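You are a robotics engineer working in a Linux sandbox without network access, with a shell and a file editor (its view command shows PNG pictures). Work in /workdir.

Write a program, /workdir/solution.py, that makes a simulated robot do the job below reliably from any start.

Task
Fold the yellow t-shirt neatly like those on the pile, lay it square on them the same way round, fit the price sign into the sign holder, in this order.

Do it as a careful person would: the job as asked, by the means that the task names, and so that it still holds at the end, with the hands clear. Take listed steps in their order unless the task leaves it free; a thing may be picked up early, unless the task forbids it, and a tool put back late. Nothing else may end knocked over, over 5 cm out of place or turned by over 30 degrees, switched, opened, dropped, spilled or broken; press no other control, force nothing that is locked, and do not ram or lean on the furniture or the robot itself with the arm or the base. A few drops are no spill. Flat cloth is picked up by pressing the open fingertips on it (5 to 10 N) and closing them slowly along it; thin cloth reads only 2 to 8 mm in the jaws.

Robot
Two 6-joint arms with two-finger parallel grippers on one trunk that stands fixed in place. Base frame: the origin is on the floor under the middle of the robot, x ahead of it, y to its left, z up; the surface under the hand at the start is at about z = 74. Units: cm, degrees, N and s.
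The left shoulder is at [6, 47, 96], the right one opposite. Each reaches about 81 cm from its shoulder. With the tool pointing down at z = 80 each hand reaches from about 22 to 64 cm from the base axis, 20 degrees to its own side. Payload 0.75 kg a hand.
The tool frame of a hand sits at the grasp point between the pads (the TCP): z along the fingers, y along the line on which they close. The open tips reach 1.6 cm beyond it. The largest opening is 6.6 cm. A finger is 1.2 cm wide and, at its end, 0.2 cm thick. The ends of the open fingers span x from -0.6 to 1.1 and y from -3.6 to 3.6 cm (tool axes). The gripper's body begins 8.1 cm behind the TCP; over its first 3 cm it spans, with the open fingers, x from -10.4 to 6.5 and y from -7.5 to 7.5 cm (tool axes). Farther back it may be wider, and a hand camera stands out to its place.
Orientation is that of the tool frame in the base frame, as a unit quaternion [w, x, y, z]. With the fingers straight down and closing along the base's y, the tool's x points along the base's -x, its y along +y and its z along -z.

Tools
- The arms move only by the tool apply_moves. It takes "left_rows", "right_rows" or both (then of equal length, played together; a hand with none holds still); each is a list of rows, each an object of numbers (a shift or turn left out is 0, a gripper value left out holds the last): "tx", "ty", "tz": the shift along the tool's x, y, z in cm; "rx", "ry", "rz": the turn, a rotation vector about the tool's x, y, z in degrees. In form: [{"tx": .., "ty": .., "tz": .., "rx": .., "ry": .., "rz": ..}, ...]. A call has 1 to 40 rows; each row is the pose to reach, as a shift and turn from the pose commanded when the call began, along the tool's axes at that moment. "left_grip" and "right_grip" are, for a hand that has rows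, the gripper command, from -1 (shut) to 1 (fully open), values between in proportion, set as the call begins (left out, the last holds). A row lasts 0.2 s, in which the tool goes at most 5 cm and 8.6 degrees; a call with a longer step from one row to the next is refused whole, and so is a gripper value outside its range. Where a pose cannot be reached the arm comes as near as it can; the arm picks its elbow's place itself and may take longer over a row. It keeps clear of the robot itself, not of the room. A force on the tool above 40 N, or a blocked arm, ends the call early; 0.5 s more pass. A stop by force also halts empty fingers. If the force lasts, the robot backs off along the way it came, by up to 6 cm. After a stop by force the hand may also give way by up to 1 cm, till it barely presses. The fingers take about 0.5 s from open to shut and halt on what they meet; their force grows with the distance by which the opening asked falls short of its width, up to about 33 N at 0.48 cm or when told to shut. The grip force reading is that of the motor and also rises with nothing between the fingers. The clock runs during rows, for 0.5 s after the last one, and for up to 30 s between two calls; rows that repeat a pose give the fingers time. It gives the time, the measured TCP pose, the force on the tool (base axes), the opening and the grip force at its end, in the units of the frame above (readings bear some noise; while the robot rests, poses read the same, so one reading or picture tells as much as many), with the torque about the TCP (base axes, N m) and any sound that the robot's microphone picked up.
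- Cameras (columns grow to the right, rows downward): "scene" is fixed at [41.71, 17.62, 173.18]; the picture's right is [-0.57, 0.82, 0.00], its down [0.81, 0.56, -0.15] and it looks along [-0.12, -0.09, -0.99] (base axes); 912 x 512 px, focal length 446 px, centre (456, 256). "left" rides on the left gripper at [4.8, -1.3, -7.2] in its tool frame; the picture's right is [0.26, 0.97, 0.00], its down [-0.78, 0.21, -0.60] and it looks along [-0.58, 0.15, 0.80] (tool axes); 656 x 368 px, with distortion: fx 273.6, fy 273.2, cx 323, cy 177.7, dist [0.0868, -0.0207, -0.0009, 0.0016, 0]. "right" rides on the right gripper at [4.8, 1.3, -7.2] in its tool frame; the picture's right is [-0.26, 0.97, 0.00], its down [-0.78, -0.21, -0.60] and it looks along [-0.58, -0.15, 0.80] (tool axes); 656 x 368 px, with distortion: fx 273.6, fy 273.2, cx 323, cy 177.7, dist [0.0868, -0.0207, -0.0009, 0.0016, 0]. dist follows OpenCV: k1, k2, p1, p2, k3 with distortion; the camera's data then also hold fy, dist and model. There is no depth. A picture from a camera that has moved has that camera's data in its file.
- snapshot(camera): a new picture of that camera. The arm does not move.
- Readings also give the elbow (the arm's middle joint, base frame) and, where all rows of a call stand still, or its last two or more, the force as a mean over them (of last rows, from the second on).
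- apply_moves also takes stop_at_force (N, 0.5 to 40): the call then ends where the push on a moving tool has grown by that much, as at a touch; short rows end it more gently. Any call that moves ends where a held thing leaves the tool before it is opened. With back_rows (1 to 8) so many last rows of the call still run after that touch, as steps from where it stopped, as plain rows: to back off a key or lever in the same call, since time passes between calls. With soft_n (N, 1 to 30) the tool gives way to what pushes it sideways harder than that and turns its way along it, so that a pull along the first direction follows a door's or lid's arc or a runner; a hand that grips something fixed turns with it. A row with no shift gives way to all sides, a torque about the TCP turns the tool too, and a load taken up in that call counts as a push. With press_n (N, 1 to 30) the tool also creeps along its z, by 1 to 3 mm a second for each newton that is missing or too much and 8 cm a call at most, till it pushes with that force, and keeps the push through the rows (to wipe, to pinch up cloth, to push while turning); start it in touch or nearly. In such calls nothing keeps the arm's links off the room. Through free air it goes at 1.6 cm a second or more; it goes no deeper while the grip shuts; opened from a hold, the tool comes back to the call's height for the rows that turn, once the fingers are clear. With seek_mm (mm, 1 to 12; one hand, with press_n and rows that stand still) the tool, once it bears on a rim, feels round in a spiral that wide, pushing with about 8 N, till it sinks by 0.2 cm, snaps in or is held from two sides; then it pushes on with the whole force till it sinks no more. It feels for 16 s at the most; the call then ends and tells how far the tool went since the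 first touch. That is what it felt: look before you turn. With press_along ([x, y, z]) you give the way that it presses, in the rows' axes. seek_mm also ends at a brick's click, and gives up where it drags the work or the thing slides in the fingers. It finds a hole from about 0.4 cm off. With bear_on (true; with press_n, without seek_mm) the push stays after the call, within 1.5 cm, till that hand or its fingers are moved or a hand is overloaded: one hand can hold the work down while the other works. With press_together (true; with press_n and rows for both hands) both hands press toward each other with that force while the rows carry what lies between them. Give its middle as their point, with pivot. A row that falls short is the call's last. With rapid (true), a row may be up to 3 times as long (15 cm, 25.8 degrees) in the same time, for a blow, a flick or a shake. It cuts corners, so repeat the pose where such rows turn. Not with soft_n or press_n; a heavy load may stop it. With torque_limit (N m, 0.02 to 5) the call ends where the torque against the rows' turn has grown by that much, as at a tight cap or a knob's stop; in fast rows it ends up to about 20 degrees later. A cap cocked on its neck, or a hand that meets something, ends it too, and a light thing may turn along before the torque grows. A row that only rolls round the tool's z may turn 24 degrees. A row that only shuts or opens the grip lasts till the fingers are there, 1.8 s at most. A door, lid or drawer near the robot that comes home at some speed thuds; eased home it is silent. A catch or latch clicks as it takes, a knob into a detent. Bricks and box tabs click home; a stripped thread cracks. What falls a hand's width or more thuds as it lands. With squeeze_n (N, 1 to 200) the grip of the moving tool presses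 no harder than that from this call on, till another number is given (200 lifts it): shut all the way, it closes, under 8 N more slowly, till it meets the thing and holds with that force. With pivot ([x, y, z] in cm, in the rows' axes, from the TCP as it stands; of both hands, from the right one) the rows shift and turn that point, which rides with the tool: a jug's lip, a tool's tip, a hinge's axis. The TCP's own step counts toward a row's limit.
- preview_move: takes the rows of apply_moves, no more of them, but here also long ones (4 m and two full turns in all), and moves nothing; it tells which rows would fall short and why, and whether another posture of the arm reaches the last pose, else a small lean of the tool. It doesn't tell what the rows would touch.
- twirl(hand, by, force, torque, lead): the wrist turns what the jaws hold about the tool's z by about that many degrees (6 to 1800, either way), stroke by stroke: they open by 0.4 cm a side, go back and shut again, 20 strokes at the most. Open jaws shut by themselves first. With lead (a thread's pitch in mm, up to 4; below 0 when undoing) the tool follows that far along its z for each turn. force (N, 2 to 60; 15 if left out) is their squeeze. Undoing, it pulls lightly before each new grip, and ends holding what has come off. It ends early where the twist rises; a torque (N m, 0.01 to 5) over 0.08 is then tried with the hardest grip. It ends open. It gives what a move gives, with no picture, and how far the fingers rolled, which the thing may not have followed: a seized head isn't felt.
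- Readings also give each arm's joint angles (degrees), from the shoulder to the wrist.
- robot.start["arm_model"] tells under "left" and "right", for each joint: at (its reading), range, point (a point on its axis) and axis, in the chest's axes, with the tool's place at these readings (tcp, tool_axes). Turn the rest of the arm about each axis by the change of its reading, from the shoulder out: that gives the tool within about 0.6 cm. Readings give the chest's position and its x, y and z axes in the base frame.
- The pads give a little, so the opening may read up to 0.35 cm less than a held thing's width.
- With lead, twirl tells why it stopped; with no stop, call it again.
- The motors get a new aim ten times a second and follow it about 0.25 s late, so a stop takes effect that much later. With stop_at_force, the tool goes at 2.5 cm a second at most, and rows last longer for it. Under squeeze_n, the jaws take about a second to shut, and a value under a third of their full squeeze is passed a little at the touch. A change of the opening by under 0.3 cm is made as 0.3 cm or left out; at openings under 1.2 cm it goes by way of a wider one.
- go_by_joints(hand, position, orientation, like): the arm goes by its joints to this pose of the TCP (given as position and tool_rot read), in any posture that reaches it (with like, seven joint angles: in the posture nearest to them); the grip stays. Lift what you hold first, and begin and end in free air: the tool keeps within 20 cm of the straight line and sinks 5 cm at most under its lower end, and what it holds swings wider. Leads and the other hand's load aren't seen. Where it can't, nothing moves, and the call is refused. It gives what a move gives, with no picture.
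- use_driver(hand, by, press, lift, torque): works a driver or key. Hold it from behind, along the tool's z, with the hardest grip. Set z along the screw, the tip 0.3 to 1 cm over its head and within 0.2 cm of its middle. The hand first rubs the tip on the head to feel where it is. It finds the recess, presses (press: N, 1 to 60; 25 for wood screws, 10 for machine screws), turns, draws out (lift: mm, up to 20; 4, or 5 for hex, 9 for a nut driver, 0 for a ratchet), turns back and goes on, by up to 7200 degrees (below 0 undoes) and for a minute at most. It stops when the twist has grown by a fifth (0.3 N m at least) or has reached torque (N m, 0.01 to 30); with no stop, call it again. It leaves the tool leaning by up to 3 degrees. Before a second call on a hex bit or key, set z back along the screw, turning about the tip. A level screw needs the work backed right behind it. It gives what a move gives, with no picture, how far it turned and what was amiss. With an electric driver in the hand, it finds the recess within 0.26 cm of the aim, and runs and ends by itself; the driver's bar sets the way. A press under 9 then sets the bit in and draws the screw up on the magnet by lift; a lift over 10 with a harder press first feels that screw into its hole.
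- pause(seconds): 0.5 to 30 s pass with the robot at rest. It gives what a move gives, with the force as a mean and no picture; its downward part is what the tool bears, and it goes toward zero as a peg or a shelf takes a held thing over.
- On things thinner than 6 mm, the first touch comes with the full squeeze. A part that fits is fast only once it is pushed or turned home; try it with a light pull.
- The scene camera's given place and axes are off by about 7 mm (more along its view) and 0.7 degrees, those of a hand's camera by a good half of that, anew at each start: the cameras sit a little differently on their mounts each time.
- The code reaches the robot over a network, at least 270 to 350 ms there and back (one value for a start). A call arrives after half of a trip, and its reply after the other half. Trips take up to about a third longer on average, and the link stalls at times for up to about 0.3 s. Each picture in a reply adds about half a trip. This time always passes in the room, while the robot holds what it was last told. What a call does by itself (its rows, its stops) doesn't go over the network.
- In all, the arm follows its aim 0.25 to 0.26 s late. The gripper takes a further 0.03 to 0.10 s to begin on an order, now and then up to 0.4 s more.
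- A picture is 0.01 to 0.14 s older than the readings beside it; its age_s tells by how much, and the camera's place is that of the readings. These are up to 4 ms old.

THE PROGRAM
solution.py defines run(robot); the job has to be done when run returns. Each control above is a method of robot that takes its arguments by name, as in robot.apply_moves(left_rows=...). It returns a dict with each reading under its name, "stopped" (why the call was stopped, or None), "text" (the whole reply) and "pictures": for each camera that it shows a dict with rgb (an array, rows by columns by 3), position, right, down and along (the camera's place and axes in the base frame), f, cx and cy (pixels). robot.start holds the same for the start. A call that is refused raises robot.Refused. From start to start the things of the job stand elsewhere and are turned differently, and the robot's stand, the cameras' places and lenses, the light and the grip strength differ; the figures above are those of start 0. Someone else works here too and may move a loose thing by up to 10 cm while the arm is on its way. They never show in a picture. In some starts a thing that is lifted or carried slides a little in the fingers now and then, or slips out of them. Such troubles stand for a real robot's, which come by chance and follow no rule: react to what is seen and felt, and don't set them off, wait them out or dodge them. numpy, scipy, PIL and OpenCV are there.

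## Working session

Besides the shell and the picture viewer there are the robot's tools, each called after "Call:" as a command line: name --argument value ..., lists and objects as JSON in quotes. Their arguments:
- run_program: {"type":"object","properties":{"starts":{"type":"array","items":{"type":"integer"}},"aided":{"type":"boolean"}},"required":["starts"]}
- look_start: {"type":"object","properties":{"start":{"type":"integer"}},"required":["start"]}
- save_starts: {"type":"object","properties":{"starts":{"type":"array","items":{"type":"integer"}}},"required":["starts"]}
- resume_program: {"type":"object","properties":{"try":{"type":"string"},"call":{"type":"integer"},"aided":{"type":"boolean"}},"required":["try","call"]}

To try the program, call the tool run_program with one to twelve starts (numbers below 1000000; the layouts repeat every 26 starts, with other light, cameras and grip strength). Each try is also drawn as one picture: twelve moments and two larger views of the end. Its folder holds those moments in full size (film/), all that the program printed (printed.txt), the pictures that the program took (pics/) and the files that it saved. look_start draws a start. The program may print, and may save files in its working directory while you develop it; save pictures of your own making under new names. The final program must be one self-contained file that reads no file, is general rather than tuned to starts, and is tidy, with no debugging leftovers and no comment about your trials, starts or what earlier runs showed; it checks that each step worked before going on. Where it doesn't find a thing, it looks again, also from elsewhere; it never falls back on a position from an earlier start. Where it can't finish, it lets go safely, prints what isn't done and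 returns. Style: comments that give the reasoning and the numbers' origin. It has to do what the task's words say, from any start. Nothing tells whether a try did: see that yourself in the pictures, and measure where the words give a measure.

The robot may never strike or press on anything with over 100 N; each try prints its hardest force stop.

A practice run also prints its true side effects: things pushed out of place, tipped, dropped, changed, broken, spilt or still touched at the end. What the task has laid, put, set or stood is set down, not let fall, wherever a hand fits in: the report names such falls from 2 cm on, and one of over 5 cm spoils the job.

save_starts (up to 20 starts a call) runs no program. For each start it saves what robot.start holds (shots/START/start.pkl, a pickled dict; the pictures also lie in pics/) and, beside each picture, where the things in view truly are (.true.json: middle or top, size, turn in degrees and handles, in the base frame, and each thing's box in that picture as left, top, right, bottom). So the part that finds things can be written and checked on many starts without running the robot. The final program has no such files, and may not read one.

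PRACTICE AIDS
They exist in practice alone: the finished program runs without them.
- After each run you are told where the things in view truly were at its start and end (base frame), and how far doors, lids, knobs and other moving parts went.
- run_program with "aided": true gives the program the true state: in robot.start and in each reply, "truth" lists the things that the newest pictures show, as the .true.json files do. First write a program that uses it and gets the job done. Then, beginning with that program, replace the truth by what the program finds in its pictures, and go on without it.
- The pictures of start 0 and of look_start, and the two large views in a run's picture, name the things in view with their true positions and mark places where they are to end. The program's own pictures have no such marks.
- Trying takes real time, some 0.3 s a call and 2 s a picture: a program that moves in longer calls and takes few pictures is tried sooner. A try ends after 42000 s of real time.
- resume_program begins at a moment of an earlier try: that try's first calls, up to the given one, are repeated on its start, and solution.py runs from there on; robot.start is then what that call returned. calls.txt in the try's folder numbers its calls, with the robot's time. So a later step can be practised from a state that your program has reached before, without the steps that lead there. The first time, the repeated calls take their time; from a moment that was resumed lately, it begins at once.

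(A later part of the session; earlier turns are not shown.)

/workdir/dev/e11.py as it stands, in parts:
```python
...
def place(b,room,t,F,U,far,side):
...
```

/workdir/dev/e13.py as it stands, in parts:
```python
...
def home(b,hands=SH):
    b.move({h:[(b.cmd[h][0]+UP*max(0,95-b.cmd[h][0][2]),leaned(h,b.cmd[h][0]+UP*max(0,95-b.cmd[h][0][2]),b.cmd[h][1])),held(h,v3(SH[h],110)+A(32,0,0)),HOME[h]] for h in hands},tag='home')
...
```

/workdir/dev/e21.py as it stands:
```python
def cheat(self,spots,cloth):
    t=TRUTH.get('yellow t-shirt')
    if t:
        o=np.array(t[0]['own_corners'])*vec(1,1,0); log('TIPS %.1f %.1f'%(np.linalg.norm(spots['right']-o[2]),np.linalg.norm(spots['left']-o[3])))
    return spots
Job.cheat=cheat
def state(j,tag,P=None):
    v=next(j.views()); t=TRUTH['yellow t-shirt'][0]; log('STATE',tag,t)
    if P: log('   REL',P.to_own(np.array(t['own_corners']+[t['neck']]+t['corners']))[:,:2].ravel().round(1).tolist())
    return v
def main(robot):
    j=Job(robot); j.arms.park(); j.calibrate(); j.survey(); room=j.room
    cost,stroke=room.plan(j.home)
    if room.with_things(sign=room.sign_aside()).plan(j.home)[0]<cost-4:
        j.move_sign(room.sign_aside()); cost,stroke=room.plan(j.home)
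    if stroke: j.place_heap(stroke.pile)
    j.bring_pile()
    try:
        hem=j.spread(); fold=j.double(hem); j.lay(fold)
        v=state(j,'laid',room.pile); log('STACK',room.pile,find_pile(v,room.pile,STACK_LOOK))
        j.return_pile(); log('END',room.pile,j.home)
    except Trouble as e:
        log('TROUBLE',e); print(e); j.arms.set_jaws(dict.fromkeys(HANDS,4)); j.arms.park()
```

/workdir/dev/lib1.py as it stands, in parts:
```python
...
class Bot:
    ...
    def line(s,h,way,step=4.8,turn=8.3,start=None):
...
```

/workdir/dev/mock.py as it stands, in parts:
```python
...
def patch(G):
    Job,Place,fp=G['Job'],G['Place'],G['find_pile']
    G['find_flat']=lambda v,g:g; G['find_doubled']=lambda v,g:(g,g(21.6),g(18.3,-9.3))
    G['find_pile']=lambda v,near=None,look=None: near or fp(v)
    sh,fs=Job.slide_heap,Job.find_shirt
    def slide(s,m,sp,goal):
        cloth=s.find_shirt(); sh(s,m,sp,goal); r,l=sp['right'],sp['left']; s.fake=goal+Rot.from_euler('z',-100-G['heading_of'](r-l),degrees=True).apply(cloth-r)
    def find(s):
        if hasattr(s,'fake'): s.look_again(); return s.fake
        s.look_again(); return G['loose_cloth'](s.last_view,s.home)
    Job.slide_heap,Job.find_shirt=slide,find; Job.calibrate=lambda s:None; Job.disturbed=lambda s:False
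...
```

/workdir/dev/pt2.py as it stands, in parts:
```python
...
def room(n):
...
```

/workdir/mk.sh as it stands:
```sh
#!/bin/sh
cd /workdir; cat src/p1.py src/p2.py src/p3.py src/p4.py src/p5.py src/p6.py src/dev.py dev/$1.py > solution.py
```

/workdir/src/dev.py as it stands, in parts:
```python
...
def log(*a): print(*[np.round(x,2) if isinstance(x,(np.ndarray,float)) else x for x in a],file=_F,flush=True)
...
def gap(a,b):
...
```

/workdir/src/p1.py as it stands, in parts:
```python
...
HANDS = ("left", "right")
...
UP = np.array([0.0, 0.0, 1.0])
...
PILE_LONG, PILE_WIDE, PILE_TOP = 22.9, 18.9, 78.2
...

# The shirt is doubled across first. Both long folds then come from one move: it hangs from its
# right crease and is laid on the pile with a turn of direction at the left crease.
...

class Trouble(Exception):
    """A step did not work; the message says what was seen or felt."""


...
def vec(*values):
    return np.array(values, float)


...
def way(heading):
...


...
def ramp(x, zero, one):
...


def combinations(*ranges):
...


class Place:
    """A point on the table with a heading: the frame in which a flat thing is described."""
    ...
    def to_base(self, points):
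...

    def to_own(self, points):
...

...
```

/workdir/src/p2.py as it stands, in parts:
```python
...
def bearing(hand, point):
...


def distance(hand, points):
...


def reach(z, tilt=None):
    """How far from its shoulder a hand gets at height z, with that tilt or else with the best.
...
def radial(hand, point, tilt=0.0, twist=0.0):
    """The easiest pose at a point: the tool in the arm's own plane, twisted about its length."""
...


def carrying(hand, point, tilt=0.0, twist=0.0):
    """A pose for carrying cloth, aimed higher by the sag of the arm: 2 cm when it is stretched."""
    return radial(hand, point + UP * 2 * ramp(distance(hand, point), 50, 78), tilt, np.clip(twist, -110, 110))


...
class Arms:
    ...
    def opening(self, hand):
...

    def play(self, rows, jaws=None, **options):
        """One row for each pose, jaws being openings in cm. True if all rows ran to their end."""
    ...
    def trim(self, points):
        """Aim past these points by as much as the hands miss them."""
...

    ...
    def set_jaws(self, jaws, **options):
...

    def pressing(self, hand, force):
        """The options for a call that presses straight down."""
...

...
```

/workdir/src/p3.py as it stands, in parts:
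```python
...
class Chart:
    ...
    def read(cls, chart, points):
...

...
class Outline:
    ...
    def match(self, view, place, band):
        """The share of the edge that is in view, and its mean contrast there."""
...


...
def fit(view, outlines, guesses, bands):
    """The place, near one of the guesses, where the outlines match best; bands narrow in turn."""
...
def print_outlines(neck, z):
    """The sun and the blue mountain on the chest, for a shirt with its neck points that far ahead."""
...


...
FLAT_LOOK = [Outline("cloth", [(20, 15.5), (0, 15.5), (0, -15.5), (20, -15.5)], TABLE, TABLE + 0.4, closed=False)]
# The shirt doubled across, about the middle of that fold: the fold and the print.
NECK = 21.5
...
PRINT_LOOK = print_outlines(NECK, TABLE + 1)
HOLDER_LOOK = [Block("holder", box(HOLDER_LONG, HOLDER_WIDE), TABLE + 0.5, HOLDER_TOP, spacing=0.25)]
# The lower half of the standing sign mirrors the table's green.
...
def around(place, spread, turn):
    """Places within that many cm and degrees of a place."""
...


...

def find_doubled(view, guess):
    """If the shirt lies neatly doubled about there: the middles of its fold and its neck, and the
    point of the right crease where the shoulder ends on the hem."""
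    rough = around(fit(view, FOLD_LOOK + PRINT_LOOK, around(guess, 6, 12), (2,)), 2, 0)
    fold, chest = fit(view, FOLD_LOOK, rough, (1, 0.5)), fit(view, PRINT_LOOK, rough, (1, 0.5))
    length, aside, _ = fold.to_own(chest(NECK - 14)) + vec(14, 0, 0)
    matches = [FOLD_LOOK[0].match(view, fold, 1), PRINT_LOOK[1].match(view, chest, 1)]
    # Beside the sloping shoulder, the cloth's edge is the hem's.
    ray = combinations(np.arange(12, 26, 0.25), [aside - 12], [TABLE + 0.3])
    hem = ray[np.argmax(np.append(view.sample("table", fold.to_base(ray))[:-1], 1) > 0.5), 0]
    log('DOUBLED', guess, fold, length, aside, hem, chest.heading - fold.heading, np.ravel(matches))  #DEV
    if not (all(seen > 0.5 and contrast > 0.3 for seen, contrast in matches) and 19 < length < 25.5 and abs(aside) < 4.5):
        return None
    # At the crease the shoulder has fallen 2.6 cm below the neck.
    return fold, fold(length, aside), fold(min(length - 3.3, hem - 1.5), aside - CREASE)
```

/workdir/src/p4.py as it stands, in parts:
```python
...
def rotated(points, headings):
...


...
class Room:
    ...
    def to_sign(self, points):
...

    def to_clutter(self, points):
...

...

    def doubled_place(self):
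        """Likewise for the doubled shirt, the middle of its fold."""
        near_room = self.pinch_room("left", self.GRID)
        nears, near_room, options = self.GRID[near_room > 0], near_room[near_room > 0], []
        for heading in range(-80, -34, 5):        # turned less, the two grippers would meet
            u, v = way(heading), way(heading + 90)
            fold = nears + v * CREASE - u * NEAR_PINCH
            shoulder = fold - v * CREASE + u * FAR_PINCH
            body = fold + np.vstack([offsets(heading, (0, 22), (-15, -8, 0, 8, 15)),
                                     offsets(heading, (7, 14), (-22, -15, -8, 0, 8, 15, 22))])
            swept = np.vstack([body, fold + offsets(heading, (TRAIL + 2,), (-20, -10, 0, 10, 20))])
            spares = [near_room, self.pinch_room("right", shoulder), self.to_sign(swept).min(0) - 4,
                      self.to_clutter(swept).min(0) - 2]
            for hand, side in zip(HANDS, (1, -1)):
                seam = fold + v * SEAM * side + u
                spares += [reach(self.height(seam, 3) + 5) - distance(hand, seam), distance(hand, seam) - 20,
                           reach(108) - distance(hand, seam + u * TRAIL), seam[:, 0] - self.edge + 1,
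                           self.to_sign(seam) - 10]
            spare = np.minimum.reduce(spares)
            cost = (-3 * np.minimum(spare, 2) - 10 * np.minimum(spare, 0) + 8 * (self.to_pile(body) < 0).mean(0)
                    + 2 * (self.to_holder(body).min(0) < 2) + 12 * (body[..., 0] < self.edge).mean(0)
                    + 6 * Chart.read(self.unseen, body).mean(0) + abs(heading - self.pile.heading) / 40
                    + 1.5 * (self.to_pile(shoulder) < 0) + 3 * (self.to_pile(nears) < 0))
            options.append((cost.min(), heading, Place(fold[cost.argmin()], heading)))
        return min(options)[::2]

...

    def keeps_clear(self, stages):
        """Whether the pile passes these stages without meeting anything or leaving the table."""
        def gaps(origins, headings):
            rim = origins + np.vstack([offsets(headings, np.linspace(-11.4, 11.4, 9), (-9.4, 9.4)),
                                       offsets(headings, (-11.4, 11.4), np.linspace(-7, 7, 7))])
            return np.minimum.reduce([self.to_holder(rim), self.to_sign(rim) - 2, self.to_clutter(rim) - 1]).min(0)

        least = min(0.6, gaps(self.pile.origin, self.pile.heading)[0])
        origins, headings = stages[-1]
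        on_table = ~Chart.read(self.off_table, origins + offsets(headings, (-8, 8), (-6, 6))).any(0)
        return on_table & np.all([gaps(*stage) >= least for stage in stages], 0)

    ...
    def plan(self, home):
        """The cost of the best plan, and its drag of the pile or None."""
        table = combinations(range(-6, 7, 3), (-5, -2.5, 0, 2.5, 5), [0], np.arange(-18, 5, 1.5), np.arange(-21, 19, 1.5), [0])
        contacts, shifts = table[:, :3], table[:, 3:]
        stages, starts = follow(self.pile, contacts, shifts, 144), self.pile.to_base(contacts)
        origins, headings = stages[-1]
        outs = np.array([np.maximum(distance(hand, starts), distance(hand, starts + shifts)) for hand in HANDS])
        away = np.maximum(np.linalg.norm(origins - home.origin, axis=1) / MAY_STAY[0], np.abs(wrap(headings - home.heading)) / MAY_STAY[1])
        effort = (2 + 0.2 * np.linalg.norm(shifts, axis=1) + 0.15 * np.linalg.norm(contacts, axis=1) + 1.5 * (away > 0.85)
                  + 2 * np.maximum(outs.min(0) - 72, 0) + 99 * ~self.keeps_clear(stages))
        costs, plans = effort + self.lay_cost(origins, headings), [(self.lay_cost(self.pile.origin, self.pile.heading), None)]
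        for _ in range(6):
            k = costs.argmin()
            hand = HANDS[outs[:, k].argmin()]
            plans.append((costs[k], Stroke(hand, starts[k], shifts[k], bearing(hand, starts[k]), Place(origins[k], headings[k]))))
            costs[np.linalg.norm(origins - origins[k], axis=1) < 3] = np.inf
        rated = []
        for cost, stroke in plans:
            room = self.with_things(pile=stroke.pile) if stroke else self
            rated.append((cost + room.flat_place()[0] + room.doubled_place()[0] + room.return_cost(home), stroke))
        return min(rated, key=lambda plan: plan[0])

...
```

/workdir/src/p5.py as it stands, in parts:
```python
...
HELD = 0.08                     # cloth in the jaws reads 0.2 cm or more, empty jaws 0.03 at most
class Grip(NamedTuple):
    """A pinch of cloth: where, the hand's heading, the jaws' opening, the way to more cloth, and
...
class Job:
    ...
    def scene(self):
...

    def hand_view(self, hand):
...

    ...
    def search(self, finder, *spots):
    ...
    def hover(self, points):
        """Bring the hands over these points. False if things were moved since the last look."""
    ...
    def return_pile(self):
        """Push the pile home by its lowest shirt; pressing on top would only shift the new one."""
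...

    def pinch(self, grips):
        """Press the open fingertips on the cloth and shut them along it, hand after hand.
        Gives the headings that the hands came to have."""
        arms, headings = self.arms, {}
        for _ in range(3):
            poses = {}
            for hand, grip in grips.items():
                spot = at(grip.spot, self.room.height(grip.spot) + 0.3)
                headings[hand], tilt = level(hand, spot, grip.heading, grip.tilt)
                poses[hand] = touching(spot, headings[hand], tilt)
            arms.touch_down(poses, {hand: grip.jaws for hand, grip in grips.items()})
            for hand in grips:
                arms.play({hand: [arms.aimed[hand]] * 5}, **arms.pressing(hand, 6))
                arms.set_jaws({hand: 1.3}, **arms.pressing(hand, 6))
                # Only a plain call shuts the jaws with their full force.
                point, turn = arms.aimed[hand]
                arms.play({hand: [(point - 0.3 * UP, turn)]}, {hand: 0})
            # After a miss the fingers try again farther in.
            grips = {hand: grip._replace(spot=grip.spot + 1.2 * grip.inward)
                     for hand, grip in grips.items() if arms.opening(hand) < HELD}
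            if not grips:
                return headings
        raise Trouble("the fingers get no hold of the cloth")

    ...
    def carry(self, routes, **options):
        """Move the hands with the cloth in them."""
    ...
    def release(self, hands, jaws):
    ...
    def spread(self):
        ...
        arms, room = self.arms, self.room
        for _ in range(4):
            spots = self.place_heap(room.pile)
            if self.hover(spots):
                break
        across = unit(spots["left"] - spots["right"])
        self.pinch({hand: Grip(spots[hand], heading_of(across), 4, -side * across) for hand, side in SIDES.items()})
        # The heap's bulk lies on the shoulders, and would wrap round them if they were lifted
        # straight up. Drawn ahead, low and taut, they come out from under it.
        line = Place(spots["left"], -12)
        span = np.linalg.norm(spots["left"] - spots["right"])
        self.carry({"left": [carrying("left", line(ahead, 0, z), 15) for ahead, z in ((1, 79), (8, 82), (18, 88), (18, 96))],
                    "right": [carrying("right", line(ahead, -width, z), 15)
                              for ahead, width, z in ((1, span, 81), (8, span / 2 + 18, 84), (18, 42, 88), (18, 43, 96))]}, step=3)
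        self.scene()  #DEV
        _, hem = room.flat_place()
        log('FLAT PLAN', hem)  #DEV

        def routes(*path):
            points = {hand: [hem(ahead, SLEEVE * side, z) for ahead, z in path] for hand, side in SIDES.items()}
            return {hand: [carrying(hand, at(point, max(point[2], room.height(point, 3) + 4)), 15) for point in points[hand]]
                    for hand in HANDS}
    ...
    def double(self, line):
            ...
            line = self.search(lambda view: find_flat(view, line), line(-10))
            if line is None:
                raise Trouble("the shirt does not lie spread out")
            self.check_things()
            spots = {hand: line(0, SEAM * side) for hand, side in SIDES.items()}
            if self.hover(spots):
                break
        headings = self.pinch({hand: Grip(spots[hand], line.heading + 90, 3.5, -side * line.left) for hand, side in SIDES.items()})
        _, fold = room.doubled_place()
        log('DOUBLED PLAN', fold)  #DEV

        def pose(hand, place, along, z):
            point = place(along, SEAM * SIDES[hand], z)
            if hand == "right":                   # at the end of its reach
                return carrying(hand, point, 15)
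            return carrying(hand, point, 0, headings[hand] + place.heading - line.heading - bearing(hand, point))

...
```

```bash
cd /workdir && cp -r src /tmp/src_030 && python3 - <<'E'
import re
def sub(f,a,b):
    s=open(f).read(); assert a in s,(f,a); open(f,'w').write(s.replace(a,b))
def cut(f,start,end,new):
    s=open(f).read(); i=s.index(start); j=s.index(end,i) if end else len(s); open(f,'w').write(s[:i]+new+s[j:])
cut('src/p1.py','# The shirt is doubled across first.','\n\nclass Trouble','''# The shirt is doubled across first, on the pile. Both long folds then come from one move: it hangs
# from its right crease and is laid on the pile again with a turn of direction at the left crease.
HALF = 22.3                     # from the hem to the pinches that leave the hem level with the shoulders
NECK = 22.1                     # from the cross fold to the neck then
SEAM = 13.8                     # from the middle to the pinches at the side seams
SLEEVE = 22.3                   # from the middle to the pinches at the sleeves' ends
CREASE = 9.3                    # from the middle to the long folds, half the pile's width
NEAR_PINCH, FAR_PINCH = 2.0, 19.6   # from the cross fold to the left and the right hand's pinch
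TRAIL = 27.0                    # the doubled shirt is laid over this way, so that it trails flat
DOUBLED = (-11.7, CREASE - 4)   # its fold's middle on the pile: both pinches have the pile under them
''')
cut('src/p3.py','# The shirt doubled across, about','HOLDER_LOOK','''# The print of the doubled shirt on the pile, about the middle of its fold.
DOUBLED_LOOK = print_outlines(NECK, PILE_TOP + 1)
''')
cut('src/p3.py','def find_doubled',None,'''def find_doubled(view, guess):
    """The middle of the fold, if the shirt lies doubled about there."""
    chest = fit(view, DOUBLED_LOOK, around(guess, 4, 12), (2, 1, 0.5))
    fold = Place(chest(NECK - 14) - guess.ahead * (NECK - 14), guess.heading)
    seen, contrast = DOUBLED_LOOK[1].match(view, chest, 1)
    log('DOUBLED', guess, fold, guess.to_own(fold.origin)[:2], chest.heading - fold.heading, seen, contrast)  #DEV
    return fold if seen > 0.5 and contrast > 0.3 and guess.gap(fold)[0] < 4 else None
''')
cut('src/p4.py','    def doubled_place','    def keeps_clear','''    def doubled_cost(self):
        """How near the doubled shirt comes to other things as it is laid on the pile."""
        swept = Place(self.pile(*DOUBLED), self.pile.heading).to_base(combinations((-2, 8, 16, 24), range(-24, 25, 4), [0]))
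        return 3 * max(3 - self.to_sign(swept).min(), 0) + max(1 - self.to_clutter(swept).min(), 0)

    @staticmethod
    def lay_cost(origins, headings):
        """How ill the hands would reach a pile at these places, to lay the shirt on it."""
        def spare(hand, ahead, left, longest):
            return longest - distance(hand, origins + rotated(vec(DOUBLED[0] + ahead, left), headings))

        spares = [spare("left", TRAIL, DOUBLED[1] + SEAM, reach(101)), spare("right", TRAIL, DOUBLED[1] - SEAM, reach(104))]
        for hand, along in (("right", FAR_PINCH), ("left", NEAR_PINCH)):
            spares += [spare(hand, along, -8, reach(83, 55)), spare(hand, along, 11, reach(96.5)), spare(hand, along, -5, reach(116))]
        # An arm that comes along the crease is in the other hand's way.
        crossing = bearing("right", origins + rotated(vec(6, -CREASE), headings)) - headings
        least = np.minimum.reduce(spares)
        return np.maximum(1.5 - least, 0) + 6 * np.maximum(-least, 0) + np.maximum(22 - crossing, 0) ** 2 / 20

''')
sub('src/p4.py','room.doubled_place()[0]','room.doubled_cost()')
sub('src/p2.py','''    return radial(hand, point + UP * 2 * ramp(distance(hand, point), 50, 78), tilt, np.clip(twist, -110, 110))''',
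'''    out = distance(hand, point)
    point = point + UP * 2 * ramp(out, 50, 78)
    point = point - way(bearing(hand, point)) * max(out - reach(point[2]) + 0.7, 0)
    return radial(hand, point, tilt, np.clip(twist, -110, 110))''')
sub('src/p5.py','''((1, span, 81), (8, span / 2 + 18, 84), (18, 42, 88), (18, 43, 96))''','''((1, span, 87), (8, span / 2 + 18, 89), (18, 42, 91), (18, 43, 96))''')
sub('src/p5.py','''        # straight up. Drawn ahead, low and taut, they come out from under it.
''','''        # straight up. Drawn ahead, low and taut, they come out from under it. The right hand has
        # to clear the pile.
''')
sub('src/p5.py','''                arms.play({hand: [(point - 0.3 * UP, turn)]}, {hand: 0})
''','''                arms.play({hand: [(point - 0.3 * UP, turn)]}, {hand: 0})
                self.grip_test(hand)  #DEV
''')
sub('src/p5.py','**arms.pressing(hand, 6))\n                arms.set_jaws({hand: 1.3}, **arms.pressing(hand, 6))','**arms.pressing(hand, force))\n                arms.set_jaws({hand: 1.3}, **arms.pressing(hand, force))')
sub('src/p5.py','def pinch(self, grips):','def pinch(self, grips, force=6):')
cut('src/p5.py','        _, fold = room.doubled_place()',None,'''        fold = Place(room.pile(*DOUBLED), room.pile.heading)
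        log('DOUBLED PLAN', fold)  #DEV

        def pose(hand, place, along, z):
            if hand == "right":                   # at the end of its reach when it pinched
                return carrying(hand, place(along, -SEAM, z), 15)
            # The left side comes down beside the pile.
            point = place(along, SEAM, z - 2)
            return carrying(hand, point, 0, headings[hand] + place.heading - line.heading - bearing(hand, point))

        def routes(place, *path):
            return {hand: [pose(hand, place, along, PILE_TOP + z) for along, z in path] for hand in HANDS}

        # Both halves must hang free, although a rising arm trails by 5 cm.
        self.carry(routes(line, (3, 11), (6, 34)), step=3.5)
        self.carry(routes(fold, (TRAIL, 32)), step=3.5, hold=3)
        self.scene()  #DEV
        # The fold drops 1 cm behind the fingers.
        self.carry(routes(fold, (TRAIL, 24), (TRAIL - 7, 18.5), (3.5, 5), (1, 3.5)), step=2.5)
        self.release(HANDS, 3.5)
        return fold

    def lay(self, fold):
        """Hang the doubled shirt from its right crease and lay it on the pile in a Z."""
        arms, pile = self.arms, self.room.pile
        for _ in range(4):
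            fold = self.search(lambda view: find_doubled(view, fold), fold(11))
            if fold is None:
                raise Trouble("the shirt does not lie neatly doubled")
            spots = {"right": fold(FAR_PINCH, -CREASE), "left": fold(NEAR_PINCH, -CREASE)}
            if self.hover(spots):
                break
        # The jaws close across the crease, which forms it. Fingers that both rest on the top sheets
        # leave the hem behind; so the right hand is turned till one rests beyond the shoulder.
        headings = self.pinch({"right": Grip(spots["right"], fold.heading + 33, 5, -fold.ahead, 35),
                               "left": Grip(spots["left"], fold.heading - 15, 4, fold.ahead, 45)}, PRESS)
        start, goal = Place(spots["left"], fold.heading), Place(pile(NEAR_PINCH - NECK / 2), pile.heading)

        def point(hand, place, left, z):
            return place((FAR_PINCH - NEAR_PINCH) * (hand == "right"), left, PILE_TOP + z)

        def pose(hand, place, left, z):
            # A hand that twisted would pleat the cloth.
            spot = point(hand, place, left, z)
            return carrying(hand, spot, 35 if hand == "right" else 50, headings[hand] - bearing(hand, spot))

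        def routes(place, *path):
            return {hand: [pose(hand, place, *step) for step in path] for hand in HANDS}

        self.carry(routes(start, (0.5, 13)), step=2.5, hold=1)
        self.hand_view("right"), self.scene()  #DEV
        self.carry(routes(goal, (-1, 25), (-5, 40)), step=3.5, hold=4)
        self.scene(), self.hand_view("left")  #DEV
        # The left sleeve and flap go down leftward, the front back over them, the right flap under it.
        for path in (((-5.5, 34), (-1, 30), (10.8, 17.5)), ((-5, 6), (-7.2, 3.8))):
            self.carry(routes(goal, *path[:-1], (path[-1][0], path[-1][1] + 1)), step=2.5)
            arms.trim({hand: point(hand, goal, *path[-1]) for hand in HANDS})
            log('MISS', *[goal.to_own(arms.pose(hand)[0]) - goal.to_own(point(hand, goal, *path[-1])) for hand in HANDS])  #DEV
            self.scene()  #DEV
        self.release(HANDS, 2.5)

''')
open('src/dev.py','a').write('''PRESS=6
def grip_test(self,hand):
    a=self.arms
    if a.reply[hand+'_grip_force']<15 and a.opening(hand)>HELD:
        g=[(a.opening(hand),a.reply[hand+'_grip_force'])]
        a.set_jaws({hand:0},squeeze_n=GT.setdefault(hand,40)); g.append((a.opening(hand),a.reply[hand+'_grip_force']))
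        log('GRIP',hand,g)
GT={}
Job.grip_test=grip_test
''')
s=open('dev/mock.py').read().replace("lambda v,g:(g,g(21.6),g(18.3,-9.3))","lambda v,g:g"); open('dev/mock.py','w').write(s)
s=open('dev/e21.py').read().replace("    j=Job(robot);","    global PRESS\n    j=Job(robot);").replace("room=j.room\n","room=j.room\n    PRESS=12 if int(j.home.origin[0]*10)%2 else 6; log('PRESS',PRESS)\n").replace("        j.return_pile(); log('END',room.pile,j.home)\n","")
open('dev/e22.py','w').write(s)
E
./mk.sh e22; cat dev/pt4.py; timeout 550 python3 dev/mock.py 3 19 12 1 9 2>&1 | tail
```

```text
from pt2 import *
for n in eval(sys.argv[1]):
    r=room(n); H=r.pile; r.sign_stands=True
    c,s=r.plan(H); r2=r.with_things(sign=r.sign_aside()); c2,s2=r2.plan(H); print('%5.1f %5.1f'%(c,c2),end=' ')
    if c2<c-4: c,s,r=c2,s2,r2; print('S',end='')
    else: print(' ',end='')
    k=0; g=H
    while s and k<4:
        g=s.pile; r=r.with_things(pile=g); k+=1
        if Room.lay_cost(g.origin,g.heading)<2.5: break
        c,s=r.plan(H)
    f=r.flat_place(); d=r.doubled_place()
    print('%2d %s %d-> %s L%.1f R%.1f| F %5.1f %s | D %5.1f %s a%2.0f'%(n,H,k,g,Room.lay_cost(g.origin,g.heading),r.return_cost(H),*f,*d,bearing('right',g(6,-9.3))-g.heading),flush=True)
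3 ok 150.7 []
19 ok 151.1 []
EXC Trouble('the sign cannot be picked up')
12 ok 64.8 []
1 ok 144.0 ['GAP 71 -0.4 0 8', 'GAP 84 -0.3 8 13', 'GAP 87 -0.2 0 13', 'REACH 88 right -1.3', 'REACH 90 right -0.4']
9 ok 152.0 []
```

```bash
cd /workdir/dev && sed -i "s/d=r.doubled_place()/d=(r.doubled_cost(),'')/" pt4.py && timeout 560 python3 pt4.py "range(26)"
```

```text
  2.2   1.1   0 ( 50   4 h  4) 1-> ( 52  -2 h  4) L0.0 R1.2| F  -3.8 ( 36  38 h-45) | D   0.0  a30
  3.1  -1.5 S 1 ( 57  -2 h 14) 1-> ( 56  -5 h  9) L0.0 R0.0| F  -4.7 ( 40  36 h-50) | D   0.0  a22
  5.3   4.8   2 ( 56 -20 h  2) 1-> ( 56  -8 h  2) L0.3 R2.4| F  -3.3 ( 40  31 h-75) | D   0.0  a26
  4.0   4.0   3 ( 55 -16 h 18) 1-> ( 53  -8 h  7) L0.0 R1.2| F  -3.0 ( 40  33 h-65) | D   0.0  a22
 15.3  11.7   4 ( 66  12 h  4) 1-> ( 59  -5 h  2) L3.3 R3.6| F  -0.7 ( 39  32 h-30) | D   0.2  a27
 33.0   4.8 S 5 ( 58   4 h  1) 1-> ( 57  -6 h -0) L0.0 R2.4| F  -3.5 ( 41  35 h-45) | D   0.0  a30
  2.4   2.1   6 ( 58   2 h  0) 1-> ( 56  -7 h  0) L0.0 R1.2| F  -4.1 ( 38  34 h-40) | D   0.0  a29
  3.9   4.0   7 ( 60 -13 h-18) 1-> ( 55  -9 h-10) L0.0 R1.2| F  -3.0 ( 40  33 h-65) | D   0.3  a37
  1.3   1.3   8 ( 50 -16 h 16) 1-> ( 49  -9 h  7) L0.0 R1.2| F  -5.4 ( 39  31 h-60) | D   0.0  a23
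 -0.9  -0.9   9 ( 60  -8 h  8) 1-> ( 57  -6 h  3) L0.5 R0.0| F  -4.8 ( 40  35 h-45) | D   0.0  a25
  2.3   0.2  10 ( 56  -2 h 22) 1-> ( 57  -4 h 13) L2.0 R0.0| F  -4.0 ( 36  33 h-35) | D   0.0  a17
 -0.4  -2.0  11 ( 58  -4 h  2) 1-> ( 56  -6 h  2) L0.0 R0.0| F  -4.4 ( 40  36 h-50) | D   1.5  a28
  8.4   1.3 S12 ( 62  -4 h 19) 1-> ( 55  -2 h 13) L0.2 R1.2| F  -5.5 ( 40  36 h-60) | D   0.0  a20
 28.1   5.2 S13 ( 59   3 h-26) 1-> ( 58  -9 h -7) L0.6 R2.4| F  -4.9 ( 41  34 h-45) | D   0.0  a34
  2.5   1.2  14 ( 59  -3 h -9) 1-> ( 59  -7 h -4) L1.0 R1.2| F  -4.7 ( 40  36 h-50) | D   0.0  a31
 45.1   8.4 S15 ( 68   7 h-20) 1-> ( 56  -7 h -1) L0.0 R4.8| F  -4.2 ( 40  33 h-40) | D   0.0  a29
 -2.7  -2.9  16 ( 56  -3 h -1) 1-> ( 54  -4 h -1) L0.0 R0.0| F  -5.1 ( 35  35 h-35) | D   0.0  a32
 38.2   9.7 S17 ( 66  -4 h -5) 1-> ( 58  -7 h -1) L0.7 R2.4| F  -1.0 ( 41  35 h-45) | D   2.1  a29
 63.6  20.1 S18 ( 66   7 h-19) 1-> ( 58  -7 h-11) L1.0 R3.6| F   1.1 ( 41  38 h-50) | D   6.9  a39
  6.7   4.4  19 ( 57 -16 h  7) 1-> ( 56  -9 h -2) L0.7 R1.2| F  -0.7 ( 41  34 h-70) | D   0.0  a29
  8.8   2.9 S20 ( 65  -2 h 17) 1-> ( 56  -4 h  8) L0.2 R1.2| F  -4.4 ( 40  33 h-65) | D   0.0  a23
  3.4  -0.2  21 ( 57  -2 h-12) 1-> ( 59  -7 h -6) L0.5 R1.2| F  -3.8 ( 40  35 h-45) | D   0.3  a33
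 -0.4  -0.4  22 ( 61  -5 h -7) 1-> ( 58  -5 h -7) L1.2 R0.0| F  -4.3 ( 41  36 h-55) | D   0.0  a36
 30.4  15.7 S23 ( 66 -11 h  4) 2-> ( 59  -8 h -4) L1.3 R2.4| F  -1.9 ( 42  31 h-35) | D   3.0  a31
 17.6   1.0 S24 ( 56   6 h  2) 1-> ( 54  -3 h  2) L0.0 R1.2| F  -5.5 ( 39  38 h-55) | D   0.0  a31
 31.8  22.4 S25 ( 63  -2 h 25) 2-> ( 59  -7 h -0) L1.3 R1.2| F  -1.0 ( 41  35 h-45) | D   0.0  a28
```

Call:
run_program --starts '[1,2,19,16,9,12,14,24,3,6,7,11]' --aided true

```text
start 1: the program ran to its end; ended at 268 s after 146 calls; force stops 0; side effects: none; picture: runs/031_start1/film.png
truly, at the start (base frame, cm): yellow t-shirt middle [54.6, 22.5, 77.2], its own corners (two of the hem, then the upper outer ends) [[46.5, 24.6, 74.2], [53.6, 23.4, 74.2], [54.7, 11.1, 74.1], [52.5, 31.6, 74.1]], the middle of its top edge [60.6, 17.0, 74.5], 19% lying open; price sign middle [40.5, -13.0, 76.5], turned -100.0 degrees; sign holder top [38.5, -4.0, 74.6], turned -90.0 degrees; folded yellow t-shirt middle [57.2, -1.8, 77.1], turned -76.0 degrees; folded yellow t-shirt middle [57.1, -0.9, 75.0], turned -78.0 degrees; lacquer tin middle [46.0, -31.0, 77.1], turned 0.0 degrees; cinnamon tin middle [70.0, 55.0, 76.3], turned -90.0 degrees; lacquer tin middle [47.0, -41.0, 77.1], turned 0.0 degrees; striped napkin middle [50.9, 66.3, 76.5], its own corners [[43.1, 67.8, 74.1], [47.1, 60.0, 74.2], [46.5, 57.2, 74.1], [61.1, 70.6, 75.0]], 19% lying open
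truly, at the end (base frame, cm): yellow t-shirt middle [57.4, -4.4, 79.6], its own corners (two of the hem, then the upper outer ends) [[69.8, 0.9, 76.2], [68.2, -7.6, 78.3], [53.9, -5.7, 80.0], [59.4, -4.6, 78.3]], the middle of its top edge [67.2, -2.2, 79.3], 30% lying open; price sign middle [35.2, -16.4, 76.5], turned -87.0 degrees; sign holder top [38.5, -4.0, 74.6], turned -90.0 degrees; lacquer tin middle [45.5, -51.0, 77.1], turned 0.0 degrees; striped napkin middle [50.9, 66.3, 76.5], its own corners [[43.1, 67.8, 74.1], [47.1, 60.0, 74.2], [46.5, 57.2, 74.1], [61.1, 70.6, 75.0]], 19% lying open; lacquer tin middle [47.0, -41.0, 77.1], turned 0.0 degrees

start 2: the program ran to its end; ended at 218 s after 109 calls; force stops 2, the hardest at 46 N; side effects: fair pile was pushed out of place; picture: runs/031_start2/film.png
truly, at the start (base frame, cm): yellow t-shirt middle [53.9, 14.6, 77.2], its own corners (two of the hem, then the upper outer ends) [[45.9, 12.1, 74.2], [52.5, 14.8, 74.2], [60.0, 5.0, 74.1], [47.2, 21.2, 74.1]], the middle of its top edge [61.9, 13.2, 74.5], 19% lying open; price sign middle [37.7, -30.6, 76.5], turned -76.0 degrees; sign holder top [33.5, -19.0, 74.6], turned -90.0 degrees; folded yellow t-shirt middle [55.6, -19.7, 77.1], turned -88.0 degrees; folded yellow t-shirt middle [55.5, -19.4, 75.0], turned -91.0 degrees; lacquer tin middle [41.0, -46.0, 77.1], turned 0.0 degrees; lacquer tin middle [42.0, -56.0, 77.1], turned 0.0 degrees
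truly, at the end (base frame, cm): yellow t-shirt middle [55.6, -4.1, 77.5], its own corners (two of the hem, then the upper outer ends) [[63.6, 8.7, 74.5], [65.7, -16.7, 79.2], [57.6, -18.9, 74.1], [54.7, 15.3, 75.1]], the middle of its top edge [65.6, -5.2, 80.1], 47% lying open; price sign middle [37.7, -30.6, 76.5], turned -76.0 degrees; sign holder top [33.5, -19.0, 74.6], turned -90.0 degrees; lacquer tin middle [40.5, -66.0, 77.1], turned 0.0 degrees; lacquer tin middle [42.0, -56.0, 77.1], turned 0.0 degrees; lacquer tin middle [41.0, -46.0, 77.1], turned 0.0 degrees; striped napkin middle [46.0, 51.6, 76.1], its own corners [[38.0, 52.8, 74.1], [42.0, 45.0, 74.2], [42.3, 41.8, 74.1], [55.0, 55.2, 75.3]], 21% lying open
the fingers get no hold of the cloth

start 19: the program ran to its end; ended at 216 s after 108 calls; force stops 0; side effects: fair pile was pushed out of place; picture: runs/031_start19/film.png
truly, at the start (base frame, cm): yellow t-shirt middle [60.5, 17.1, 77.2], its own corners (two of the hem, then the upper outer ends) [[52.3, 16.2, 74.2], [59.3, 17.6, 74.2], [64.7, 6.5, 74.1], [55.3, 24.9, 74.1]], the middle of its top edge [68.1, 14.2, 74.5], 19% lying open; price sign middle [34.6, -15.6, 76.5], turned -66.0 degrees; sign holder top [38.5, -14.0, 74.6], turned -90.0 degrees; folded yellow t-shirt middle [57.4, -16.0, 77.1], turned -83.0 degrees; folded yellow t-shirt middle [57.5, -15.3, 75.0], turned -86.0 degrees
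truly, at the end (base frame, cm): yellow t-shirt middle [52.1, -1.9, 76.8], its own corners (two of the hem, then the upper outer ends) [[60.9, 13.6, 74.8], [65.2, -11.9, 79.4], [54.9, -17.4, 75.4], [49.5, 17.6, 75.3]], the middle of its top edge [62.3, -0.5, 78.9], 47% lying open; price sign middle [34.6, -15.6, 76.5], turned -66.0 degrees; sign holder top [38.5, -14.0, 74.6], turned -90.0 degrees; lacquer tin middle [45.5, -61.0, 77.1], turned 0.0 degrees; lacquer tin middle [47.0, -51.0, 77.1], turned 0.0 degrees; striped napkin middle [50.9, 56.3, 76.5], its own corners [[43.1, 57.8, 74.1], [47.0, 50.0, 74.2], [46.5, 47.2, 74.1], [61.0, 60.6, 75.0]], 19% lying open; lacquer tin middle [46.0, -41.0, 77.1], turned 0.0 degrees
the fingers get no hold of the cloth

start 16: the program ran to its end; ended at 214 s after 115 calls; force stops 0; side effects: none; picture: runs/031_start16/film.png
truly, at the start (base frame, cm): yellow t-shirt middle [57.1, 33.7, 77.2], its own corners (two of the hem, then the upper outer ends) [[49.6, 30.0, 74.2], [55.8, 33.7, 74.2], [64.6, 25.2, 74.1], [49.5, 39.1, 74.1]], the middle of its top edge [65.2, 33.5, 74.5], 19% lying open; price sign middle [32.4, -7.5, 76.5], turned -120.0 degrees; sign holder top [33.5, 1.0, 74.6], turned -90.0 degrees; folded yellow t-shirt middle [56.0, -2.8, 77.1], turned -91.0 degrees; folded yellow t-shirt middle [55.9, -2.7, 75.0], turned -94.0 degrees; lacquer tin middle [41.0, -26.0, 77.1], turned 0.0 degrees; lacquer tin middle [42.0, -36.0, 77.1], turned 0.0 degrees
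truly, at the end (base frame, cm): yellow t-shirt middle [59.2, -4.0, 79.6], its own corners (two of the hem, then the upper outer ends) [[68.8, -1.0, 77.1], [67.5, -8.4, 78.3], [62.5, -2.0, 80.2], [64.2, -3.0, 78.6]], the middle of its top edge [69.7, -5.1, 77.3], 28% lying open; price sign middle [32.4, -7.5, 76.5], turned -120.0 degrees; sign holder top [33.5, 1.0, 74.6], turned -90.0 degrees; lacquer tin middle [40.5, -46.0, 77.1], turned 0.0 degrees; lacquer tin middle [42.0, -36.0, 77.1], turned 0.0 degrees

start 9: the program ran to its end; ended at 231 s after 116 calls; force stops 0; side effects: none; picture: runs/031_start9/film.png
truly, at the start (base frame, cm): yellow t-shirt middle [61.3, 32.9, 77.2], its own corners (two of the hem, then the upper outer ends) [[53.1, 31.5, 74.2], [60.0, 33.3, 74.2], [66.1, 22.6, 74.1], [55.5, 40.3, 74.1]], the middle of its top edge [69.0, 30.5, 74.5], 19% lying open; price sign middle [34.7, -17.1, 76.5], turned -94.0 degrees; sign holder top [38.5, -4.0, 74.6], turned -90.0 degrees; folded yellow t-shirt middle [59.9, -8.0, 77.1], turned -82.0 degrees; folded yellow t-shirt middle [59.8, -7.2, 75.0], turned -85.0 degrees; lacquer tin middle [46.0, -31.0, 77.1], turned 0.0 degrees; lacquer tin middle [47.0, -41.0, 77.1], turned 0.0 degrees
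truly, at the end (base frame, cm): yellow t-shirt middle [62.8, -4.4, 77.9], its own corners (two of the hem, then the upper outer ends) [[70.4, 5.0, 74.2], [70.6, -13.4, 79.0], [63.9, -17.6, 74.2], [61.0, 12.9, 75.5]], the middle of its top edge [71.5, -5.5, 78.9], 38% lying open; price sign middle [34.7, -17.1, 76.5], turned -94.0 degrees; sign holder top [38.5, -4.0, 74.6], turned -90.0 degrees; lacquer tin middle [45.5, -51.0, 77.1], turned 0.0 degrees; striped napkin middle [50.9, 66.3, 76.5], its own corners [[43.0, 67.8, 74.1], [47.0, 60.0, 74.2], [46.5, 57.3, 74.1], [61.0, 70.6, 75.0]], 19% lying open; lacquer tin middle [47.0, -41.0, 77.1], turned 0.0 degrees
the fingers get no hold of the cloth

start 12: the program ran to its end; ended at 259 s after 138 calls; force stops 0; side effects: fair pile was pushed out of place; picture: runs/031_start12/film.png
truly, at the start (base frame, cm): yellow t-shirt middle [57.2, 28.2, 77.2], its own corners (two of the hem, then the upper outer ends) [[49.0, 27.2, 74.2], [56.0, 28.6, 74.2], [61.5, 17.6, 74.1], [51.9, 35.9, 74.1]], the middle of its top edge [64.8, 25.3, 74.5], 19% lying open; price sign middle [41.8, -19.0, 76.5], turned -71.0 degrees; sign holder top [33.5, -9.0, 74.6], turned -90.0 degrees; lacquer tin middle [41.0, -36.0, 77.1], turned 0.0 degrees
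truly, at the end (base frame, cm): yellow t-shirt middle [57.1, -5.7, 79.4], its own corners (two of the hem, then the upper outer ends) [[66.1, 3.9, 76.6], [66.6, -13.1, 79.6], [61.9, -4.8, 78.9], [60.4, -3.8, 79.1]], the middle of its top edge [67.3, -4.1, 78.8], 30% lying open; price sign middle [29.7, -20.8, 76.5], turned -92.0 degrees; sign holder top [33.5, -9.0, 74.6], turned -90.0 degrees; lacquer tin middle [40.5, -56.0, 77.1], turned 0.0 degrees; striped napkin middle [45.9, 61.3, 76.5], its own corners [[38.1, 62.8, 74.1], [42.0, 55.0, 74.2], [41.5, 52.2, 74.1], [56.1, 65.6, 75.0]], 19% lying open; lacquer tin middle [42.0, -46.0, 77.1], turned 0.0 degrees; lacquer tin middle [41.0, -36.0, 77.1], turned 0.0 degrees

start 14: the program ran to its end; ended at 250 s after 137 calls; force stops 0; side effects: fair pile was pushed out of place; picture: runs/031_start14/film.png
truly, at the start (base frame, cm): yellow t-shirt middle [52.5, 30.1, 77.2], its own corners (two of the hem, then the upper outer ends) [[44.3, 31.9, 74.2], [51.4, 30.9, 74.2], [53.0, 18.7, 74.1], [50.0, 39.1, 74.1]], the middle of its top edge [58.7, 24.8, 74.5], 19% lying open; price sign middle [39.0, -18.4, 76.5], turned -115.0 degrees; sign holder top [38.5, -4.0, 74.6], turned -90.0 degrees; folded yellow t-shirt middle [59.0, -2.6, 77.1], turned -99.0 degrees; folded yellow t-shirt middle [58.8, -2.8, 75.0], turned -101.0 degrees; lacquer tin middle [46.0, -31.0, 77.1], turned 0.0 degrees; lacquer tin middle [47.0, -41.0, 77.1], turned 0.0 degrees
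truly, at the end (base frame, cm): yellow t-shirt middle [60.0, -8.3, 79.6], its own corners (two of the hem, then the upper outer ends) [[71.1, -1.1, 76.4], [67.1, -16.2, 78.4], [60.6, -7.4, 79.8], [66.4, -7.4, 78.3]], the middle of its top edge [70.4, -8.8, 78.6], 27% lying open; price sign middle [39.0, -18.4, 76.5], turned -115.0 degrees; sign holder top [38.5, -4.0, 74.6], turned -90.0 degrees; lacquer tin middle [45.5, -51.0, 77.1], turned 0.0 degrees; striped napkin middle [50.9, 66.3, 76.5], its own corners [[43.0, 67.8, 74.1], [47.0, 60.0, 74.2], [46.5, 57.3, 74.1], [61.0, 70.6, 75.0]], 19% lying open

start 24: the program ran to its end; ended at 255 s after 138 calls; force stops 0; side effects: fair pile was pushed out of place; picture: runs/031_start24/film.png
truly, at the start (base frame, cm): yellow t-shirt middle [50.4, 37.1, 77.2], its own corners (two of the hem, then the upper outer ends) [[42.1, 37.0, 74.2], [49.2, 37.7, 74.2], [53.4, 26.1, 74.1], [46.0, 45.3, 74.1]], the middle of its top edge [57.7, 33.3, 74.5], 19% lying open; price sign middle [44.4, -10.8, 76.5], turned -124.0 degrees; sign holder top [33.5, 1.0, 74.6], turned -90.0 degrees; folded yellow t-shirt middle [55.8, 6.0, 77.1], turned -88.0 degrees; lacquer tin middle [41.0, -26.0, 77.1], turned 0.0 degrees; folded yellow t-shirt middle [55.7, 6.4, 75.0], turned -90.0 degrees; lacquer tin middle [42.0, -36.0, 77.1], turned 0.0 degrees
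truly, at the end (base frame, cm): yellow t-shirt middle [56.0, -4.0, 79.4], its own corners (two of the hem, then the upper outer ends) [[66.2, 5.6, 74.8], [64.9, -10.7, 78.3], [56.9, -0.8, 79.1], [62.7, -3.4, 78.3]], the middle of its top edge [66.6, -3.4, 78.9], 28% lying open; price sign middle [28.8, -10.8, 76.5], turned -96.0 degrees; sign holder top [33.5, 1.0, 74.6], turned -90.0 degrees; lacquer tin middle [40.5, -46.0, 77.1], turned 0.0 degrees; lacquer tin middle [42.0, -36.0, 77.1], turned 0.0 degrees

start 3: the program ran to its end; ended at 233 s after 117 calls; force stops 0; side effects: fair pile was pushed out of place; picture: runs/031_start3/film.png
truly, at the start (base frame, cm): yellow t-shirt middle [61.9, 24.0, 77.2], its own corners (two of the hem, then the upper outer ends) [[53.6, 24.7, 74.2], [60.8, 24.7, 74.2], [63.8, 12.8, 74.1], [58.3, 32.6, 74.1]], the middle of its top edge [68.7, 19.6, 74.5], 19% lying open; price sign middle [35.1, -24.3, 76.5], turned -67.0 degrees; sign holder top [38.5, -14.0, 74.6], turned -90.0 degrees; folded yellow t-shirt middle [55.4, -16.3, 77.1], turned -72.0 degrees; folded yellow t-shirt middle [55.2, -15.6, 75.0], turned -75.0 degrees; lacquer tin middle [46.0, -41.0, 77.1], turned 0.0 degrees
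truly, at the end (base frame, cm): yellow t-shirt middle [57.0, -5.8, 79.2], its own corners (two of the hem, then the upper outer ends) [[65.4, 4.3, 75.7], [67.0, -13.3, 78.2], [60.4, -3.9, 78.8], [63.1, -2.5, 78.3]], the middle of its top edge [67.5, -4.4, 78.8], 29% lying open; price sign middle [35.1, -24.3, 76.5], turned -67.0 degrees; sign holder top [38.5, -14.0, 74.6], turned -90.0 degrees; lacquer tin middle [45.5, -61.0, 77.1], turned 0.0 degrees; lacquer tin middle [47.0, -51.0, 77.1], turned 0.0 degrees; striped napkin middle [50.9, 56.3, 76.5], its own corners [[43.0, 57.8, 74.1], [47.0, 50.0, 74.2], [46.5, 47.3, 74.1], [61.0, 60.6, 75.0]], 19% lying open; lacquer tin middle [46.0, -41.0, 77.1], turned 0.0 degrees

start 6: the program ran to its end; ended at 234 s after 121 calls; force stops 0; side effects: fair pile was pushed out of place; picture: runs/031_start6/film.png
truly, at the start (base frame, cm): yellow t-shirt middle [59.9, 24.5, 77.2], its own corners (two of the hem, then the upper outer ends) [[51.6, 24.1, 74.2], [58.7, 25.0, 74.2], [63.3, 13.6, 74.1], [55.2, 32.6, 74.1]], the middle of its top edge [67.3, 21.0, 74.5], 19% lying open; price sign middle [36.8, -11.0, 76.5], turned -74.0 degrees; sign holder top [38.5, -4.0, 74.6], turned -90.0 degrees; folded yellow t-shirt middle [57.5, 2.2, 77.1], turned -90.0 degrees; folded yellow t-shirt middle [57.3, 2.4, 75.0], turned -92.0 degrees; lacquer tin middle [46.0, -31.0, 77.1], turned 0.0 degrees; lacquer tin middle [47.0, -41.0, 77.1], turned 0.0 degrees
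truly, at the end (base frame, cm): yellow t-shirt middle [57.7, -5.7, 79.9], its own corners (two of the hem, then the upper outer ends) [[69.1, -2.2, 78.7], [65.3, -9.3, 78.3], [52.1, -3.9, 78.4], [66.7, -3.7, 78.2]], the middle of its top edge [68.0, -7.8, 78.6], 27% lying open; price sign middle [36.8, -11.0, 76.5], turned -74.0 degrees; sign holder top [38.5, -4.0, 74.6], turned -90.0 degrees; lacquer tin middle [45.5, -51.0, 77.1], turned 0.0 degrees; striped napkin middle [50.9, 66.3, 76.5], its own corners [[43.1, 67.8, 74.1], [47.1, 60.0, 74.2], [46.5, 57.2, 74.1], [61.1, 70.6, 75.0]], 19% lying open; lacquer tin middle [47.0, -41.0, 77.1], turned 0.0 degrees

start 7: the program ran to its end; ended at 247 s after 130 calls; force stops 0; side effects: fair pile was pushed out of place; picture: runs/031_start7/film.png
truly, at the start (base frame, cm): yellow t-shirt middle [61.1, 19.9, 77.2], its own corners (two of the hem, then the upper outer ends) [[53.1, 17.6, 74.2], [59.8, 20.1, 74.2], [66.9, 10.1, 74.1], [54.6, 26.6, 74.1]], the middle of its top edge [69.1, 18.2, 74.5], 19% lying open; price sign middle [34.3, -19.8, 76.5], turned -118.0 degrees; sign holder top [38.5, -14.0, 74.6], turned -90.0 degrees; folded yellow t-shirt middle [59.7, -13.0, 77.1], turned -108.0 degrees; folded yellow t-shirt middle [59.5, -12.5, 75.0], turned -111.0 degrees; lacquer tin middle [46.0, -41.0, 77.1], turned 0.0 degrees
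truly, at the end (base frame, cm): yellow t-shirt middle [60.4, -6.7, 79.2], its own corners (two of the hem, then the upper outer ends) [[70.8, -2.0, 74.6], [67.7, -16.5, 78.3], [60.6, -7.1, 78.5], [67.2, -6.5, 78.2]], the middle of its top edge [70.2, -8.7, 78.7], 30% lying open; price sign middle [34.3, -19.8, 76.5], turned -118.0 degrees; sign holder top [38.5, -14.0, 74.6], turned -90.0 degrees; lacquer tin middle [45.5, -61.0, 77.1], turned 0.0 degrees; lacquer tin middle [47.0, -51.0, 77.1], turned 0.0 degrees; striped napkin middle [50.8, 56.3, 76.4], its own corners [[43.0, 57.8, 74.1], [47.0, 50.0, 74.2], [46.5, 46.1, 74.1], [60.8, 60.3, 75.0]], 20% lying open; lacquer tin middle [46.0, -41.0, 77.1], turned 0.0 degrees

start 11: the program ran to its end; ended at 240 s after 127 calls; force stops 0; side effects: none; picture: runs/031_start11/film.png
truly, at the start (base frame, cm): yellow t-shirt middle [52.9, 33.4, 77.2], its own corners (two of the hem, then the upper outer ends) [[45.1, 30.4, 74.2], [51.6, 33.5, 74.2], [59.6, 24.1, 74.1], [45.8, 39.5, 74.1]], the middle of its top edge [61.0, 32.4, 74.5], 19% lying open; price sign middle [38.1, -16.8, 76.5], turned -93.0 degrees; sign holder top [38.5, -4.0, 74.6], turned -90.0 degrees; folded yellow t-shirt middle [57.9, -4.0, 77.1], turned -88.0 degrees; folded yellow t-shirt middle [57.7, -3.7, 75.0], turned -91.0 degrees; lacquer tin middle [46.0, -31.0, 77.1], turned 0.0 degrees; lacquer tin middle [47.0, -41.0, 77.1], turned 0.0 degrees
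truly, at the end (base frame, cm): yellow t-shirt middle [61.4, -7.1, 79.2], its own corners (two of the hem, then the upper outer ends) [[70.8, 4.1, 74.3], [70.5, -14.1, 78.3], [59.1, -10.2, 78.3], [64.6, -5.3, 79.3]], the middle of its top edge [71.7, -5.9, 79.7], 31% lying open; price sign middle [38.1, -16.8, 76.5], turned -93.0 degrees; sign holder top [38.5, -4.0, 74.6], turned -90.0 degrees; lacquer tin middle [45.5, -51.0, 77.1], turned 0.0 degrees; lacquer tin middle [47.0, -41.0, 77.1], turned 0.0 degrees
```

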